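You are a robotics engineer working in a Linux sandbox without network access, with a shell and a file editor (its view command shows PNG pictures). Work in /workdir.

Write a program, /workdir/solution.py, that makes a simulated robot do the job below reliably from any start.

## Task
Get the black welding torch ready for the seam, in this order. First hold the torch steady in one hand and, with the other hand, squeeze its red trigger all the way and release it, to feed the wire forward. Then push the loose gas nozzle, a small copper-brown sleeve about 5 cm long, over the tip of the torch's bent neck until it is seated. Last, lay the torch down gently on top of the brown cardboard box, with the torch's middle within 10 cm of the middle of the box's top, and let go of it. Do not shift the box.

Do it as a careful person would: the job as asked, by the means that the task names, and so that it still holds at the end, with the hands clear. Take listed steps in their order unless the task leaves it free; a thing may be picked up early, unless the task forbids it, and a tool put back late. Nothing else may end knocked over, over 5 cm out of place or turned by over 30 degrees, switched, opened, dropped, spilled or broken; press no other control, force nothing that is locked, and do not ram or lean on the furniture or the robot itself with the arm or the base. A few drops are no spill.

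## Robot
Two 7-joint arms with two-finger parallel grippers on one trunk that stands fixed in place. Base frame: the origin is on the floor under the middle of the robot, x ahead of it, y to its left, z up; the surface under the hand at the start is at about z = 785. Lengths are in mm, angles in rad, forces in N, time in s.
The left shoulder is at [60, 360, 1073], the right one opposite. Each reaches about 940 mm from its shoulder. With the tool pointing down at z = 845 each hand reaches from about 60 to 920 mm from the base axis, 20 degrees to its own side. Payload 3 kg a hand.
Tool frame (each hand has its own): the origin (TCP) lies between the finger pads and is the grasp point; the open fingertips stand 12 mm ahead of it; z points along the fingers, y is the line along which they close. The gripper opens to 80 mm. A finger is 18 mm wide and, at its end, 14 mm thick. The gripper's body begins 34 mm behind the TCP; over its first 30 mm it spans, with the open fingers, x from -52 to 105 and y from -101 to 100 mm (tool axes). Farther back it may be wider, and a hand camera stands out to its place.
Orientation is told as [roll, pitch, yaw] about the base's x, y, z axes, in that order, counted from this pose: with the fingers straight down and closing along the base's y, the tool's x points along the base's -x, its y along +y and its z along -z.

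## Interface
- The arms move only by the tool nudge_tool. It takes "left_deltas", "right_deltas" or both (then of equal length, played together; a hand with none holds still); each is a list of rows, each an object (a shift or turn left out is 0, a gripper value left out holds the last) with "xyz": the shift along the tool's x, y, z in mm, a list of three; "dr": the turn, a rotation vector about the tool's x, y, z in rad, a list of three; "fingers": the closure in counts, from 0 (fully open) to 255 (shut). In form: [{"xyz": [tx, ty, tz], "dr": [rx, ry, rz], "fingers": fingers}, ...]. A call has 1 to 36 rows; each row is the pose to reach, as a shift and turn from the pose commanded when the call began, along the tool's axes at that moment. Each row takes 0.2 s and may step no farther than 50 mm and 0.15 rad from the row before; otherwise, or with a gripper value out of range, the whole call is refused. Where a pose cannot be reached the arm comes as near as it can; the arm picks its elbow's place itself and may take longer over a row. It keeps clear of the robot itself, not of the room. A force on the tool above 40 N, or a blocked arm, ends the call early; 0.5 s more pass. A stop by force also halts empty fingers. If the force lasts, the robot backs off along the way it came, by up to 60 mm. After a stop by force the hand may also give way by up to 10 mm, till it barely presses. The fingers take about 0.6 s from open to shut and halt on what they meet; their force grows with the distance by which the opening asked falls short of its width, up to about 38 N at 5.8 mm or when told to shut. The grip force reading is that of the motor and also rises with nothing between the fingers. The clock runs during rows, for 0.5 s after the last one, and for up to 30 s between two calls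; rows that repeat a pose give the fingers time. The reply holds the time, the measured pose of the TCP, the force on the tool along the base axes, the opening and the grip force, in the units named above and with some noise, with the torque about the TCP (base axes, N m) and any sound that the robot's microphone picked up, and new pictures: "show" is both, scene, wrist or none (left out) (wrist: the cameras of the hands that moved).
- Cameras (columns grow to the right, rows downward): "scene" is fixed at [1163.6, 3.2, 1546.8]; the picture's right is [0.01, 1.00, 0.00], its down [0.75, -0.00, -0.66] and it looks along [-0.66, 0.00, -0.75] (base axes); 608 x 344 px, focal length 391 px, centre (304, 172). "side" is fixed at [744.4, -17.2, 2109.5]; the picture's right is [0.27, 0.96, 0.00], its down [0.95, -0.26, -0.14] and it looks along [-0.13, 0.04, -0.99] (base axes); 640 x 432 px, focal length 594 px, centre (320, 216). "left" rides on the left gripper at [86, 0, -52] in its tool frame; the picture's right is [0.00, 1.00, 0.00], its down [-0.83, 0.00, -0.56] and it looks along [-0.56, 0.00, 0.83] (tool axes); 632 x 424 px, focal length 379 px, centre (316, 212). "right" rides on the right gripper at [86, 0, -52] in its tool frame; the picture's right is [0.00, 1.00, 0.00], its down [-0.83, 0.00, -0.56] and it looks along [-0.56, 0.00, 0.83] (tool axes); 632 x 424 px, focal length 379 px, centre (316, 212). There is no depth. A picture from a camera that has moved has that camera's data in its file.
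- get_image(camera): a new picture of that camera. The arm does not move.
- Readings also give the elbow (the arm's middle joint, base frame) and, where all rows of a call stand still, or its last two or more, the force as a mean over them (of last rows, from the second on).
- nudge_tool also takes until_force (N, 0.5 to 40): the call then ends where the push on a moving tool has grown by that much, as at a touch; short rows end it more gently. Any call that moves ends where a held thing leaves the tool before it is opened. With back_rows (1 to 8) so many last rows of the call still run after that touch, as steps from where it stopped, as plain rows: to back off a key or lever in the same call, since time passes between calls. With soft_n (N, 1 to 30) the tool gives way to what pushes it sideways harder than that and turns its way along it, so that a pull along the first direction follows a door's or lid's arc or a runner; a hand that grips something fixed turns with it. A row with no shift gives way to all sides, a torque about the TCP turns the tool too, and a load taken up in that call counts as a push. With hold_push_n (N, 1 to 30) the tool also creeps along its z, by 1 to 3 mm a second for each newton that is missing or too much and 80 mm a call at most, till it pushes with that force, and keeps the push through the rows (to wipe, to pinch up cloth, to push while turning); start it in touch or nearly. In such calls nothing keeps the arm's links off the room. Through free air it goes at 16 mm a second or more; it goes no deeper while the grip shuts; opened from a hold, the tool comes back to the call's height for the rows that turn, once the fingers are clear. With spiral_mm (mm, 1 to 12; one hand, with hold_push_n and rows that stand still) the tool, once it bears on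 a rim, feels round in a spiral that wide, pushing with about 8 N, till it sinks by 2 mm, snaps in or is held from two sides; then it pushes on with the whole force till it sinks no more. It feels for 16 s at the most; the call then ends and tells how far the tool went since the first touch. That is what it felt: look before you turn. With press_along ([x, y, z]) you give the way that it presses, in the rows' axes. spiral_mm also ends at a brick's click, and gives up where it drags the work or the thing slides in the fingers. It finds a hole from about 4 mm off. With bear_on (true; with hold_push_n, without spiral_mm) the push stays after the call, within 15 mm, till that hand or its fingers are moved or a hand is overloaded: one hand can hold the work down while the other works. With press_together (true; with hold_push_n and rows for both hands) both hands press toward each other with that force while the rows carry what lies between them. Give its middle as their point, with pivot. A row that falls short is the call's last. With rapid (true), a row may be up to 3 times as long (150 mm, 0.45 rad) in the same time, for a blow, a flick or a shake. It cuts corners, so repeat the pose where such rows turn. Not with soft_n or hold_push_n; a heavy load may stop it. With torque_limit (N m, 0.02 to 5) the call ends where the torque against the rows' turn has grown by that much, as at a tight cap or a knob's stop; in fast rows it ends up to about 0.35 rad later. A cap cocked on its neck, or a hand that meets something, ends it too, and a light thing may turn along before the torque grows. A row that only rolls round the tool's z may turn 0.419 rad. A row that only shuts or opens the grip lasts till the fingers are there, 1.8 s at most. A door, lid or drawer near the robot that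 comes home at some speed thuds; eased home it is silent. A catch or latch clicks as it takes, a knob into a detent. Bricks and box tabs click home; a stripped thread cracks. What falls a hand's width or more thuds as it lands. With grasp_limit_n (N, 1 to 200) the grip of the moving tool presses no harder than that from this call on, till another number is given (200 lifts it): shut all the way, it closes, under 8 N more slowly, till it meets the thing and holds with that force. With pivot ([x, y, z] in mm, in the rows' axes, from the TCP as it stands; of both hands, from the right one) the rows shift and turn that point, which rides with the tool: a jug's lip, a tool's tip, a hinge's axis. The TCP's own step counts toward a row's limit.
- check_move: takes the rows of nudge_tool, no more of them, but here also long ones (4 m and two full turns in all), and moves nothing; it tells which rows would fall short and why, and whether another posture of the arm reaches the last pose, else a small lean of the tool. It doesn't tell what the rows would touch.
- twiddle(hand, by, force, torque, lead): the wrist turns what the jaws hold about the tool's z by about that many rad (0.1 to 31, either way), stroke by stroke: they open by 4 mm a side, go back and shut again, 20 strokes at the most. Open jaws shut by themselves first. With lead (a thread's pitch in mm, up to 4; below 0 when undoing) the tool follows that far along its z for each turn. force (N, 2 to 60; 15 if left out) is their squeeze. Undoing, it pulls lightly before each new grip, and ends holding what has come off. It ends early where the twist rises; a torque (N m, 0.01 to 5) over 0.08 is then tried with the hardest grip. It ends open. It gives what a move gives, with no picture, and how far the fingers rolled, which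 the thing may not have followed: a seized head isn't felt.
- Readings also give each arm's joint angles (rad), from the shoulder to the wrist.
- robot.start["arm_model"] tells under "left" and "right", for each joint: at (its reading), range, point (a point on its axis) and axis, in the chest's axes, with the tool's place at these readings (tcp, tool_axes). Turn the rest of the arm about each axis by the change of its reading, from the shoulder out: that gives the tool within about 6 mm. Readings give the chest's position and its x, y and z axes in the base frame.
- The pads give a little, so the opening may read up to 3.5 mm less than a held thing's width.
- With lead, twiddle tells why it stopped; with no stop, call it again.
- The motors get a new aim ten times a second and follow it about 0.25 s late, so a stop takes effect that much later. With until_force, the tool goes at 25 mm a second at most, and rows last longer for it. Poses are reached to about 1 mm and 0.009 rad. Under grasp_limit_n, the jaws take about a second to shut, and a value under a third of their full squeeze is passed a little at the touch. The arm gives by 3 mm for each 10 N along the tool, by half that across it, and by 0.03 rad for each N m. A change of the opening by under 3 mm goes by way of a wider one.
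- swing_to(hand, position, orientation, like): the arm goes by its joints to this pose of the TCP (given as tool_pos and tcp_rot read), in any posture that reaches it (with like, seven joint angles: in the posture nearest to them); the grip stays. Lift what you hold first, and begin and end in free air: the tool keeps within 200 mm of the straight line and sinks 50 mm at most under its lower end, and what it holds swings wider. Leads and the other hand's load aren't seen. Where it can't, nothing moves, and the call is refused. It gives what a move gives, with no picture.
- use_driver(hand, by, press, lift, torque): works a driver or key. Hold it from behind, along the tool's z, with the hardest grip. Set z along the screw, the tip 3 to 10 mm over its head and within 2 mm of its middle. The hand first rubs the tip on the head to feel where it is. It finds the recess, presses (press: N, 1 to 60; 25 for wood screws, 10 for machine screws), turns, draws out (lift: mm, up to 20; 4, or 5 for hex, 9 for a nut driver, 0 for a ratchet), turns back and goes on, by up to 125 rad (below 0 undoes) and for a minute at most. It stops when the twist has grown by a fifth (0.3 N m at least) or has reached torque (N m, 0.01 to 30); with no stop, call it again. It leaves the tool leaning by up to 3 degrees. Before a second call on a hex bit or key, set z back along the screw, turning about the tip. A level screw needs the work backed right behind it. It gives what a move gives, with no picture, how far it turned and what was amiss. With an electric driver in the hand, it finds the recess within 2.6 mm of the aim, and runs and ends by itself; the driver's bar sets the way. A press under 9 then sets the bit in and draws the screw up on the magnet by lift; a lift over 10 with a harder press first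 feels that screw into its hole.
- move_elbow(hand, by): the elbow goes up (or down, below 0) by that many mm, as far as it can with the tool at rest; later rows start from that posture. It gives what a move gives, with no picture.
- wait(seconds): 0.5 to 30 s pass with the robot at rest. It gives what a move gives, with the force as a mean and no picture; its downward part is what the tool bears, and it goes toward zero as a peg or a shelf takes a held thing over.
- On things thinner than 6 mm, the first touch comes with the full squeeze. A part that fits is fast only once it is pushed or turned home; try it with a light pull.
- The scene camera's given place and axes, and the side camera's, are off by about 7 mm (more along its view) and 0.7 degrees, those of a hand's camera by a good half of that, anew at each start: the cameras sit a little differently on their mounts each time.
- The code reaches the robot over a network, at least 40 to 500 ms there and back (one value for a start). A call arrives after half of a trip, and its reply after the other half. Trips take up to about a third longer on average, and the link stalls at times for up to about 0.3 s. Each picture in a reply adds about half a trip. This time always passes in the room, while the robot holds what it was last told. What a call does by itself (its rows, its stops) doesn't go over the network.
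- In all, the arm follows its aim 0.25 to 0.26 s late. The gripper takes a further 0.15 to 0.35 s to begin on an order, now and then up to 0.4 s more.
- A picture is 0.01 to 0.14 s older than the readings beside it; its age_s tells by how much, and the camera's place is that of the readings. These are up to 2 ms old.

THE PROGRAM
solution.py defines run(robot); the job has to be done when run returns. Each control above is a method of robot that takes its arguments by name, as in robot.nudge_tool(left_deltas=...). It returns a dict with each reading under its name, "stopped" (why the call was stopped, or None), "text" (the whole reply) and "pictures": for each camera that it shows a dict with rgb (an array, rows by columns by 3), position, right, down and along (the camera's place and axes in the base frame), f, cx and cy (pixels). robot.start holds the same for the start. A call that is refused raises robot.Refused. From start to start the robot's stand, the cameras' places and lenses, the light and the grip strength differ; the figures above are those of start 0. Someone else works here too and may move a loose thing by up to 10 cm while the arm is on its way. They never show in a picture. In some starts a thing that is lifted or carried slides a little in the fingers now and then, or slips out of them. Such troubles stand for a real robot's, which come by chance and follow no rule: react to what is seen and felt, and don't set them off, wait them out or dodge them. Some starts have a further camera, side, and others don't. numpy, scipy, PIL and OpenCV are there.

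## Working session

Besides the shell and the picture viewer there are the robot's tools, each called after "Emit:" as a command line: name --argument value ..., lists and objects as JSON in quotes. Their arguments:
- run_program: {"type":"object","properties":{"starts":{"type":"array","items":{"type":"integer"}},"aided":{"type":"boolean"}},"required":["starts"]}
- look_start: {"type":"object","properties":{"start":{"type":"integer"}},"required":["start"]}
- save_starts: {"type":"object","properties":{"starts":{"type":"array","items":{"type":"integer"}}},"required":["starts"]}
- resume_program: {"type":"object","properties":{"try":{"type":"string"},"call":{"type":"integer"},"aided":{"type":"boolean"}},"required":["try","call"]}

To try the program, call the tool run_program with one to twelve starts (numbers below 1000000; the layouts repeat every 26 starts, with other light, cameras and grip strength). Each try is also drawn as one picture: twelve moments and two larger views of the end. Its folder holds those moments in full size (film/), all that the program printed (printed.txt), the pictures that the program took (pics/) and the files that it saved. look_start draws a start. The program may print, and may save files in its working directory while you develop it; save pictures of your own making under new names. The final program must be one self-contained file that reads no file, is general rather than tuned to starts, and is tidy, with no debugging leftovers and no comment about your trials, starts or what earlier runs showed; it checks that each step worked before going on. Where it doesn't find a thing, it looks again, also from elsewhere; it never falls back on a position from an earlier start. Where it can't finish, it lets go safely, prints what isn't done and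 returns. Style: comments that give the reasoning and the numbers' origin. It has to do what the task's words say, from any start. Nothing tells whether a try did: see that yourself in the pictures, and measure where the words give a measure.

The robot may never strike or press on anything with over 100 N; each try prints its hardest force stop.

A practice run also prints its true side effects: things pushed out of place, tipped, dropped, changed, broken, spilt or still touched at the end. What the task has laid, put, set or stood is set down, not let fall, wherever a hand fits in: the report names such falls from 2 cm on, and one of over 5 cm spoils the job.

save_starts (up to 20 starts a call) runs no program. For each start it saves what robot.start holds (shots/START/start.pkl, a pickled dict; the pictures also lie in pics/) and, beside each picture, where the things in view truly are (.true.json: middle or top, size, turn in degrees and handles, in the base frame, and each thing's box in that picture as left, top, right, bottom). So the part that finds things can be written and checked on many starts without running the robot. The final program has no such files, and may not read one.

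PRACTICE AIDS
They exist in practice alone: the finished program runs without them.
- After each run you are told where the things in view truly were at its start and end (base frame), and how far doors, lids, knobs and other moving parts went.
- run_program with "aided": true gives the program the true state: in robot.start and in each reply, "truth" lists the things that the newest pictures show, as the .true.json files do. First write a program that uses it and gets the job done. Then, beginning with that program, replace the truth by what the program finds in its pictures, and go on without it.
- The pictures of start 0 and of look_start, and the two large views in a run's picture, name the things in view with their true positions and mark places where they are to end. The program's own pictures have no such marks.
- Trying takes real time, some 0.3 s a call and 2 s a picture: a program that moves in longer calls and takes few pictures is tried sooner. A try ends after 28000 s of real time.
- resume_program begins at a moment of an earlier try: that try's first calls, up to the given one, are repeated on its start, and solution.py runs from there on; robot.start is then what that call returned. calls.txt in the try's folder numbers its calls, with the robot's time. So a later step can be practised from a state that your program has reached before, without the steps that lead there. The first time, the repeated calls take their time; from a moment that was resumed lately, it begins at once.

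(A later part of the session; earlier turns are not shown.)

Emit:
run_program --starts '[9,12,17,3,10,2,1,4]' --aided true

```text
start 9: the program ran to its end; ended at 408 s after 183 calls; force stops 0; side effects: torch is still touched; picture: runs/045_start9/film.png
truly, at the start (base frame, mm): welding torch middle [581.0, -124.0, 804.0], turned -90.0 degrees; torch trigger middle [602.0, -134.0, 803.0], turned to -0.0 degrees (shut 0.0, open 8.0); wire carton middle [840.0, -60.0, 820.0], turned -90.0 degrees; gas nozzle middle [650.0, 170.0, 811.0], turned -90.0 degrees; angle bracket middle [837.0, -250.0, 804.0], turned -90.0 degrees; butt joint plate middle [814.0, 190.0, 787.0], turned -90.0 degrees; fillet base plate middle [820.0, -250.0, 787.0], turned -90.0 degrees; butt joint plate middle [866.0, 190.0, 787.0], turned -90.0 degrees
truly, at the end (base frame, mm): welding torch middle [593.0, -91.0, 817.0], turned -140.0 degrees; torch trigger middle [598.0, -112.0, 816.0], turned to -0.0 degrees (shut 0.0, open 8.0); wire carton middle [840.0, -60.0, 820.0], turned -90.0 degrees; gas nozzle middle [601.0, 77.0, 821.0], turned 42.0 degrees; butt joint plate middle [814.0, 190.0, 787.0], turned -90.0 degrees; fillet base plate middle [820.0, -250.0, 787.0], turned -90.0 degrees; angle bracket middle [837.0, -250.0, 804.0], turned -90.0 degrees; butt joint plate middle [866.0, 190.0, 787.0], turned -90.0 degrees; near frame rail middle [995.0, -208.0, 869.0], turned -90.0 degrees; box section offcut middle [880.0, 392.0, 812.0], turned 0.0 degrees
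truly, parts that move: torch trigger turns from 0 (shut) to 8 (open) degrees: -0 at the start, -0 to 8 on the way, -0 at the end
Trying again: induced slip

start 12: the program ran to its end; ended at 443 s after 202 calls; force stops 0; side effects: torch is still touched; picture: runs/045_start12/film.png
truly, at the start (base frame, mm): welding torch middle [532.0, -74.0, 804.0], turned -90.0 degrees; torch trigger middle [552.0, -84.0, 803.0], turned to -0.0 degrees (shut 0.0, open 8.0); wire carton middle [790.0, -10.0, 820.0], turned -90.0 degrees; gas nozzle middle [600.0, 220.0, 811.0], turned -90.0 degrees; angle bracket middle [787.0, -200.0, 804.0], turned -90.0 degrees; fillet base plate middle [770.0, -200.0, 787.0], turned -90.0 degrees; butt joint plate middle [764.0, 240.0, 787.0], turned -90.0 degrees; butt joint plate middle [816.0, 240.0, 787.0], turned -90.0 degrees; box section offcut middle [830.0, 442.0, 812.0], turned 0.0 degrees; near frame rail middle [945.0, -158.0, 869.0], turned -90.0 degrees; square tube middle [964.0, 411.0, 865.0], turned 0.0 degrees
truly, at the end (base frame, mm): welding torch middle [568.0, -40.0, 812.0], turned -140.0 degrees; torch trigger middle [573.0, -61.0, 811.0], turned to -0.0 degrees (shut 0.0, open 8.0); wire carton middle [790.0, -10.0, 820.0], turned -90.0 degrees; gas nozzle middle [574.0, 128.0, 816.0], turned 43.0 degrees; butt joint plate middle [764.0, 240.0, 787.0], turned -90.0 degrees; fillet base plate middle [770.0, -200.0, 787.0], turned -90.0 degrees; angle bracket middle [787.0, -200.0, 804.0], turned -90.0 degrees; butt joint plate middle [816.0, 240.0, 787.0], turned -90.0 degrees; near frame rail middle [945.0, -158.0, 869.0], turned -90.0 degrees; box section offcut middle [830.0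, 442.0, 812.0], turned 0.0 degrees
truly, parts that move: torch trigger turns from 0 (shut) to 8 (open) degrees: -0 at the start, -0 to 8 on the way, -0 at the end
Trying again: induced slip

start 17: the program ran to its end; ended at 353 s after 158 calls; force stops 0; side effects: torch is still touched; picture: runs/045_start17/film.png
truly, at the start (base frame, mm): welding torch middle [581.0, -124.0, 804.0], turned -90.0 degrees; torch trigger middle [602.0, -134.0, 803.0], turned to -0.0 degrees (shut 0.0, open 8.0); wire carton middle [840.0, -60.0, 820.0], turned -90.0 degrees; gas nozzle middle [650.0, 170.0, 811.0], turned -90.0 degrees; angle bracket middle [837.0, -250.0, 804.0], turned -90.0 degrees; fillet base plate middle [820.0, -250.0, 787.0], turned -90.0 degrees; butt joint plate middle [814.0, 190.0, 787.0], turned -90.0 degrees; butt joint plate middle [866.0, 190.0, 787.0], turned -90.0 degrees
truly, at the end (base frame, mm): welding torch middle [591.0, -88.0, 815.0], turned -138.0 degrees; torch trigger middle [597.0, -109.0, 815.0], turned to -0.0 degrees (shut 0.0, open 8.0); wire carton middle [840.0, -60.0, 820.0], turned -90.0 degrees; gas nozzle middle [594.0, 80.0, 821.0], turned 44.0 degrees; butt joint plate middle [814.0, 190.0, 787.0], turned -90.0 degrees; fillet base plate middle [820.0, -250.0, 787.0], turned -90.0 degrees; angle bracket middle [837.0, -250.0, 804.0], turned -90.0 degrees; butt joint plate middle [866.0, 190.0, 787.0], turned -90.0 degrees; near frame rail middle [995.0, -208.0, 869.0], turned -90.0 degrees; box section offcut middle [880.0, 392.0, 812.0], turned 0.0 degrees
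truly, parts that move: torch trigger turns from 0 (shut) to 8 (open) degrees: -0 at the start, -0 to 8 on the way, -0 at the end

start 3: the program ran to its end; ended at 435 s after 201 calls; force stops 0; side effects: torch is still touched; picture: runs/045_start3/film.png
truly, at the start (base frame, mm): welding torch middle [532.0, -124.0, 804.0], turned -90.0 degrees; torch trigger middle [552.0, -134.0, 803.0], turned to -0.0 degrees (shut 0.0, open 8.0); wire carton middle [790.0, -60.0, 820.0], turned -90.0 degrees; gas nozzle middle [600.0, 170.0, 811.0], turned -90.0 degrees; angle bracket middle [787.0, -250.0, 804.0], turned -90.0 degrees; fillet base plate middle [770.0, -250.0, 787.0], turned -90.0 degrees; butt joint plate middle [764.0, 190.0, 787.0], turned -90.0 degrees; butt joint plate middle [816.0, 190.0, 787.0], turned -90.0 degrees; box section offcut middle [830.0, 392.0, 812.0], turned 0.0 degrees; near frame rail middle [946.0, -208.0, 869.0], turned -90.0 degrees; torch cable middle [497.0, -662.0, 778.0]; near clamp arm middle [969.0, -481.0, 900.0], turned to 1.3 degrees (shut 0.0, open 85.0); square tube middle [964.0, 362.0, 865.0], turned 0.0 degrees; square tube middle [967.0, 383.0, 865.0], turned 0.0 degrees
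truly, at the end (base frame, mm): welding torch middle [564.0, -88.0, 820.0], turned -139.0 degrees; torch trigger middle [570.0, -110.0, 819.0], turned to -0.0 degrees (shut 0.0, open 8.0); wire carton middle [790.0, -60.0, 820.0], turned -90.0 degrees; gas nozzle middle [569.0, 79.0, 829.0], turned 43.0 degrees; butt joint plate middle [764.0, 190.0, 787.0], turned -90.0 degrees; fillet base plate middle [770.0, -250.0, 787.0], turned -90.0 degrees; angle bracket middle [787.0, -250.0, 804.0], turned -90.0 degrees; butt joint plate middle [816.0, 190.0, 787.0], turned -90.0 degrees; near frame rail middle [946.0, -208.0, 869.0], turned -90.0 degrees; box section offcut middle [830.0, 392.0, 812.0], turned 0.0 degrees
truly, parts that move: torch trigger turns from 0 (shut) to 8 (open) degrees: -0 at the start, -0 to 8 on the way, -0 at the end; near clamp arm turns from 0 (shut) to 85 (open) degrees: 1.3 at the start, 1.3 to 1.3 on the way, 1.3 at the end
Trying again: induced slip

start 10: the program ran to its end; ended at 325 s after 156 calls; force stops 0; side effects: torch is still touched; picture: runs/045_start10/film.png
truly, at the start (base frame, mm): welding torch middle [531.0, -174.0, 804.0], turned -90.0 degrees; torch trigger middle [551.0, -184.0, 803.0], turned to -0.0 degrees (shut 0.0, open 8.0); wire carton middle [790.0, -110.0, 820.0], turned -90.0 degrees; gas nozzle middle [600.0, 120.0, 811.0], turned -90.0 degrees; angle bracket middle [787.0, -300.0, 804.0], turned -90.0 degrees; fillet base plate middle [770.0, -300.0, 787.0], turned -90.0 degrees; butt joint plate middle [764.0, 140.0, 787.0], turned -90.0 degrees; butt joint plate middle [816.0, 140.0, 787.0], turned -90.0 degrees; box section offcut middle [830.0, 342.0,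 812.0], turned 0.0 degrees; near frame rail middle [945.0, -258.0, 869.0], turned -90.0 degrees
truly, at the end (base frame, mm): welding torch middle [544.0, -139.0, 815.0], turned -138.0 degrees; torch trigger middle [550.0, -160.0, 815.0], turned to -0.0 degrees (shut 0.0, open 8.0); wire carton middle [790.0, -110.0, 820.0], turned -90.0 degrees; gas nozzle middle [547.0, 29.0, 819.0], turned 43.0 degrees; butt joint plate middle [764.0, 140.0, 787.0], turned -90.0 degrees; fillet base plate middle [770.0, -300.0, 787.0], turned -90.0 degrees; angle bracket middle [787.0, -300.0, 804.0], turned -90.0 degrees; butt joint plate middle [816.0, 140.0, 787.0], turned -90.0 degrees; near frame rail middle [945.0, -258.0, 869.0], turned -90.0 degrees; box section offcut middle [830.0, 342.0, 812.0], turned 0.0 degrees
truly, parts that move: torch trigger turns from 0 (shut) to 8 (open) degrees: -0 at the start, -0 to 8 on the way, -0 at the end

start 2: the program ran to its end; ended at 336 s after 153 calls; force stops 0; side effects: torch is still touched; picture: runs/045_start2/film.png
truly, at the start (base frame, mm): welding torch middle [531.0, -174.0, 804.0], turned -90.0 degrees; torch trigger middle [551.0, -184.0, 803.0], turned to -0.0 degrees (shut 0.0, open 8.0); wire carton middle [790.0, -110.0, 820.0], turned -90.0 degrees; gas nozzle middle [600.0, 120.0, 811.0], turned -90.0 degrees; butt joint plate middle [764.0, 140.0, 787.0], turned -90.0 degrees; butt joint plate middle [816.0, 140.0, 787.0], turned -90.0 degrees; box section offcut middle [830.0, 342.0, 812.0], turned 0.0 degrees; square tube middle [964.0, 311.0, 865.0], turned 0.0 degrees; square tube middle [967.0, 333.0, 865.0], turned 0.0 degrees; fillet base plate middle [770.0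, -300.0, 787.0], turned -90.0 degrees; angle bracket middle [787.0, -300.0, 804.0], turned -90.0 degrees; square tube middle [970.0, 354.0, 865.0], turned 0.0 degrees
truly, at the end (base frame, mm): welding torch middle [544.0, -138.0, 817.0], turned -139.0 degrees; torch trigger middle [550.0, -159.0, 816.0], turned to -0.0 degrees (shut 0.0, open 8.0); wire carton middle [790.0, -110.0, 820.0], turned -90.0 degrees; gas nozzle middle [549.0, 30.0, 821.0], turned 43.0 degrees; butt joint plate middle [764.0, 140.0, 787.0], turned -90.0 degrees; fillet base plate middle [770.0, -300.0, 787.0], turned -90.0 degrees; angle bracket middle [787.0, -300.0, 804.0], turned -90.0 degrees; butt joint plate middle [816.0, 140.0, 787.0], turned -90.0 degrees; near frame rail middle [945.0, -258.0, 869.0], turned -90.0 degrees; box section offcut middle [830.0, 342.0, 812.0], turned 0.0 degrees
truly, parts that move: torch trigger turns from 0 (shut) to 8 (open) degrees: -0 at the start, -0 to 8 on the way, -0 at the end

start 1: the program ran to its end; ended at 365 s after 157 calls; force stops 0; side effects: torch is still touched; picture: runs/045_start1/film.png
truly, at the start (base frame, mm): welding torch middle [581.0, -124.0, 804.0], turned -90.0 degrees; torch trigger middle [602.0, -134.0, 803.0], turned to -0.0 degrees (shut 0.0, open 8.0); wire carton middle [840.0, -60.0, 820.0], turned -90.0 degrees; gas nozzle middle [650.0, 170.0, 811.0], turned -90.0 degrees; angle bracket middle [837.0, -250.0, 804.0], turned -90.0 degrees; fillet base plate middle [820.0, -250.0, 787.0], turned -90.0 degrees; butt joint plate middle [814.0, 190.0, 787.0], turned -90.0 degrees; butt joint plate middle [866.0, 190.0, 787.0], turned -90.0 degrees; near frame rail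 middle [995.0, -208.0, 869.0], turned -90.0 degrees
truly, at the end (base frame, mm): welding torch middle [595.0, -88.0, 816.0], turned -139.0 degrees; torch trigger middle [600.0, -109.0, 817.0], turned to -0.0 degrees (shut 0.0, open 8.0); wire carton middle [840.0, -60.0, 820.0], turned -90.0 degrees; gas nozzle middle [601.0, 79.0, 819.0], turned 42.0 degrees; butt joint plate middle [814.0, 190.0, 787.0], turned -90.0 degrees; fillet base plate middle [820.0, -250.0, 787.0], turned -90.0 degrees; angle bracket middle [837.0, -250.0, 804.0], turned -90.0 degrees; butt joint plate middle [866.0, 190.0, 787.0], turned -90.0 degrees; near frame rail middle [995.0, -208.0, 869.0], turned -90.0 degrees; box section offcut middle [880.0, 392.0, 812.0], turned 0.0 degrees
truly, parts that move: torch trigger turns from 0 (shut) to 8 (open) degrees: -0 at the start, -0 to 8 on the way, -0 at the end

start 4: the program ran to its end; ended at 613 s after 280 calls; force stops 0; side effects: torch is still touched; picture: runs/045_start4/film.png
truly, at the start (base frame, mm): welding torch middle [532.0, -74.0, 804.0], turned -90.0 degrees; torch trigger middle [552.0, -84.0, 803.0], turned to -0.0 degrees (shut 0.0, open 8.0); wire carton middle [790.0, -10.0, 820.0], turned -90.0 degrees; gas nozzle middle [600.0, 220.0, 811.0], turned -90.0 degrees; butt joint plate middle [764.0, 240.0, 787.0], turned -90.0 degrees; angle bracket middle [787.0, -200.0, 804.0], turned -90.0 degrees; fillet base plate middle [770.0, -200.0, 787.0], turned -90.0 degrees; butt joint plate middle [816.0, 240.0, 787.0], turned -90.0 degrees; box section offcut middle [830.0, 442.0, 812.0], turned 0.0 degrees; near frame rail middle [945.0, -158.0, 869.0], turned -90.0 degrees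; torch cable middle [497.0, -612.0, 778.0]; near clamp arm middle [969.0, -431.0, 900.0], turned to 1.3 degrees (shut 0.0, open 85.0); square tube middle [964.0, 411.0, 865.0], turned 0.0 degrees; square tube middle [967.0, 433.0, 865.0], turned 0.0 degrees; square tube middle [970.0, 454.0, 865.0], turned 0.0 degrees
truly, at the end (base frame, mm): welding torch middle [552.0, -60.0, 816.0], turned -141.0 degrees; torch trigger middle [557.0, -81.0, 815.0], turned to -0.0 degrees (shut 0.0, open 8.0); wire carton middle [790.0, -10.0, 820.0], turned -90.0 degrees; gas nozzle middle [562.0, 108.0, 824.0], turned 41.0 degrees; butt joint plate middle [764.0, 240.0, 787.0], turned -90.0 degrees; fillet base plate middle [770.0, -200.0, 787.0], turned -90.0 degrees; angle bracket middle [787.0, -200.0, 804.0], turned -90.0 degrees; butt joint plate middle [816.0, 240.0, 787.0], turned -90.0 degrees; near frame rail middle [945.0, -158.0, 869.0], turned -90.0 degrees; box section offcut middle [830.0, 442.0, 812.0], turned 0.0 degrees
truly, parts that move: torch trigger turns from 0 (shut) to 8 (open) degrees: -0 at the start, -0 to 8 on the way, -0 at the end; near clamp arm turns from 0 (shut) to 85 (open) degrees: 1.3 at the start, 1.3 to 1.3 on the way, 1.3 at the end
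Trying again: induced slip
Trying again: the torch slipped out of the fingers
```

```bash
cd /workdir && ls runs | tail -8 && grep "# push" runs/045*/trace.txt | cut -c1-220 | head -80
```

```text
045_start1
045_start10
045_start12
045_start17
045_start2
045_start3
045_start4
045_start9
runs/045_start1/trace.txt:  # push 5 15.42 44.43 
runs/045_start1/trace.txt:  # push -14 1.33 58.97 
runs/045_start1/trace.txt:  # push -6 8.62 53.74 
runs/045_start1/trace.txt:  # push 2 15.14 49.09 
runs/045_start1/trace.txt:  # push 9 20.97 44.49 
runs/045_start1/trace.txt:  # push 12 23.19 42.25 
runs/045_start1/trace.txt:  # push 15 18.15 36.13 
runs/045_start1/trace.txt:  # push 18 17.87 33.32 
runs/045_start1/trace.txt:  # push 21 18.26 30.97  snap
runs/045_start10/trace.txt:  # push 5 8.53 40.11 
runs/045_start10/trace.txt:  # push -14 3.06 58.95 
runs/045_start10/trace.txt:  # push -6 11.75 54.12 
runs/045_start10/trace.txt:  # push 2 17.74 49.47 
runs/045_start10/trace.txt:  # push 9 22.25 44.89 
runs/045_start10/trace.txt:  # push 12 17.82 39.72 
runs/045_start10/trace.txt:  # push 15 17.82 36.71 
runs/045_start10/trace.txt:  # push 18 17.71 33.54 
runs/045_start10/trace.txt:  # push 21 19.18 31.07  snap
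runs/045_start12/trace.txt:  # push 5 10.62 43.22 
runs/045_start12/trace.txt:  # push -14 -0.17 59.0 
runs/045_start12/trace.txt:  # push -6 4.45 54.01 
runs/045_start12/trace.txt:  # push 2 12.23 48.7 
runs/045_start12/trace.txt:  # push 9 16.88 44.24 
runs/045_start12/trace.txt:  # push 12 19.88 42.03 
runs/045_start12/trace.txt:  # push 15 22.19 40.69 
runs/045_start12/trace.txt:  # push 18 18.07 34.64 
runs/045_start12/trace.txt:  # push 21 17.71 32.75 
runs/045_start12/trace.txt:  # push 24 17.59 29.92 
runs/045_start12/trace.txt:  # push 27 18.74 26.7  snap
runs/045_start17/trace.txt:  # push 5 20.15 47.1 
runs/045_start17/trace.txt:  # push -14 1.94 58.64 
runs/045_start17/trace.txt:  # push -6 8.57 53.54 
runs/045_start17/trace.txt:  # push 2 15.5 47.85 
runs/045_start17/trace.txt:  # push 9 20.29 43.8 
runs/045_start17/trace.txt:  # push 12 18.81 40.03 
runs/045_start17/trace.txt:  # push 15 18.9 37.07 
runs/045_start17/trace.txt:  # push 18 18.98 34.19 
runs/045_start17/trace.txt:  # push 21 19.22 31.35 
runs/045_start17/trace.txt:  # push 24 21.22 29.3  snap
runs/045_start2/trace.txt:  # push 5 20.84 46.27 
runs/045_start2/trace.txt:  # push -14 2.0 58.74 
runs/045_start2/trace.txt:  # push -6 12.34 52.68 
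runs/045_start2/trace.txt:  # push 2 18.72 48.7 
runs/045_start2/trace.txt:  # push 9 23.46 44.8 
runs/045_start2/trace.txt:  # push 12 18.15 38.96 
runs/045_start2/trace.txt:  # push 15 18.11 35.45 
runs/045_start2/trace.txt:  # push 18 19.56 33.32  snap
runs/045_start3/trace.txt:  # push 5 10.68 42.39 
runs/045_start3/trace.txt:  # push -14 2.35 58.89 
runs/045_start3/trace.txt:  # push -6 9.18 53.55 
runs/045_start3/trace.txt:  # push 2 15.25 49.23 
runs/045_start3/trace.txt:  # push 9 19.98 44.35 
runs/045_start3/trace.txt:  # push 12 21.91 42.27 
runs/045_start3/trace.txt:  # push 15 21.88 39.8 
runs/045_start3/trace.txt:  # push 18 17.8 34.08 
runs/045_start3/trace.txt:  # push 21 17.91 30.35 
runs/045_start3/trace.txt:  # push 24 18.8 27.55  snap
runs/045_start4/trace.txt:  # push 5 9.25 42.26 
runs/045_start4/trace.txt:  # push -14 2.16 59.45 
runs/045_start4/trace.txt:  # push -6 8.7 54.45 
runs/045_start4/trace.txt:  # push 2 14.83 49.4 
runs/045_start4/trace.txt:  # push 9 19.13 44.13 
runs/045_start4/trace.txt:  # push 12 20.65 41.97 
runs/045_start4/trace.txt:  # push 15 21.71 39.49 
runs/045_start4/trace.txt:  # push 18 20.99 36.42 
runs/045_start4/trace.txt:  # push 21 -0.14 24.18 
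runs/045_start4/trace.txt:  # push -14 0.09 58.02 
runs/045_start4/trace.txt:  # push -6 5.9 52.71 
runs/045_start4/trace.txt:  # push 2 12.56 47.76 
runs/045_start4/trace.txt:  # push 9 17.7 42.07 
runs/045_start4/trace.txt:  # push 12 17.82 39.66 
runs/045_start4/trace.txt:  # push 15 17.83 36.4 
runs/045_start4/trace.txt:  # push 18 17.58 33.68 
runs/045_start4/trace.txt:  # push 21 17.47 30.49  snap
runs/045_start9/trace.txt:  # push 5 16.6 44.12 
runs/045_start9/trace.txt:  # push -14 0.65 58.94 
runs/045_start9/trace.txt:  # push -6 7.66 54.56 
runs/045_start9/trace.txt:  # push 2 15.36 49.57 
runs/045_start9/trace.txt:  # push 9 20.54 45.28 
runs/045_start9/trace.txt:  # push 12 22.24 43.44 
```

```bash
cd /workdir && python3 dev/t34.py 045 0 4; cat dev/t34.py; cat dev/e15_tail.txt
```

```text
exec(open('/workdir/dev/dv.py').read())
import os
rows=[]
for n in sorted(d for d in os.listdir('/workdir/runs') if d.startswith(sys.argv[1])):
    L=load(n+'/'[:0]) if False else pickle.load(open(f'/workdir/runs/{n}/log.pkl','rb'))
    k=[i for i,l in enumerate(L) if 'press_home' in l['tag']]
    if not k: continue
    ims=[]
    P=[l for l in L[k[1]+1:]]
    P=[l for l in P if l['cam']=='left'][:13]
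    for l in P:
        im=l['pic']['rgb'][150:400,256:376].copy(); cv2.putText(im,n[9:]+' '+l['tag'].split()[-1][:6],(2,14),0,.45,(255,255,0),1,cv2.LINE_AA); ims.append(im)
    ims+= [np.zeros_like(ims[0])]*(13-len(ims))
    rows.append(np.hstack(ims))
a,b=int(sys.argv[2]),int(sys.argv[3])
Image.fromarray(np.vstack(rows[a:b])).save('/workdir/dev/v.png')
_force = Hand.force
def force(self):
    self.play([{}] * 4, show="wrist")
    LOG.append(dict(tag='%d pressing %.1f' % (NCALL[0], np.linalg.norm(self.reading("mean force"))), cam=self.name, pic=self.readings['pictures'][self.name], mount=self.mount, last={k: x for k, x in self.readings.items() if k != 'pictures'}))
    return np.array(self.reading("mean force"), float)
Hand.force = force
_push2 = Job.push
def push2(self, torch, held, depths, **k):
    if held is BEFORE_FINGERTIPS:
        self.left.force()
        depths = [-14, -6, 2] + list(depths)
        global NO_LOAD
        NO_LOAD = -5
    out = _push2(self, torch, held, depths, **k)
    if held is BEFORE_FINGERTIPS:
        self.left.force(); self.left.grip(closure(30)); self.left.look(self.left.pose.shifted(35 * torch.R @ TIP_AXIS), step=10); raise SystemExit
    return out
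Job.push = push2
_run1 = run
def run(robot):
    try: _run1(robot)
    except SystemExit: pass
```

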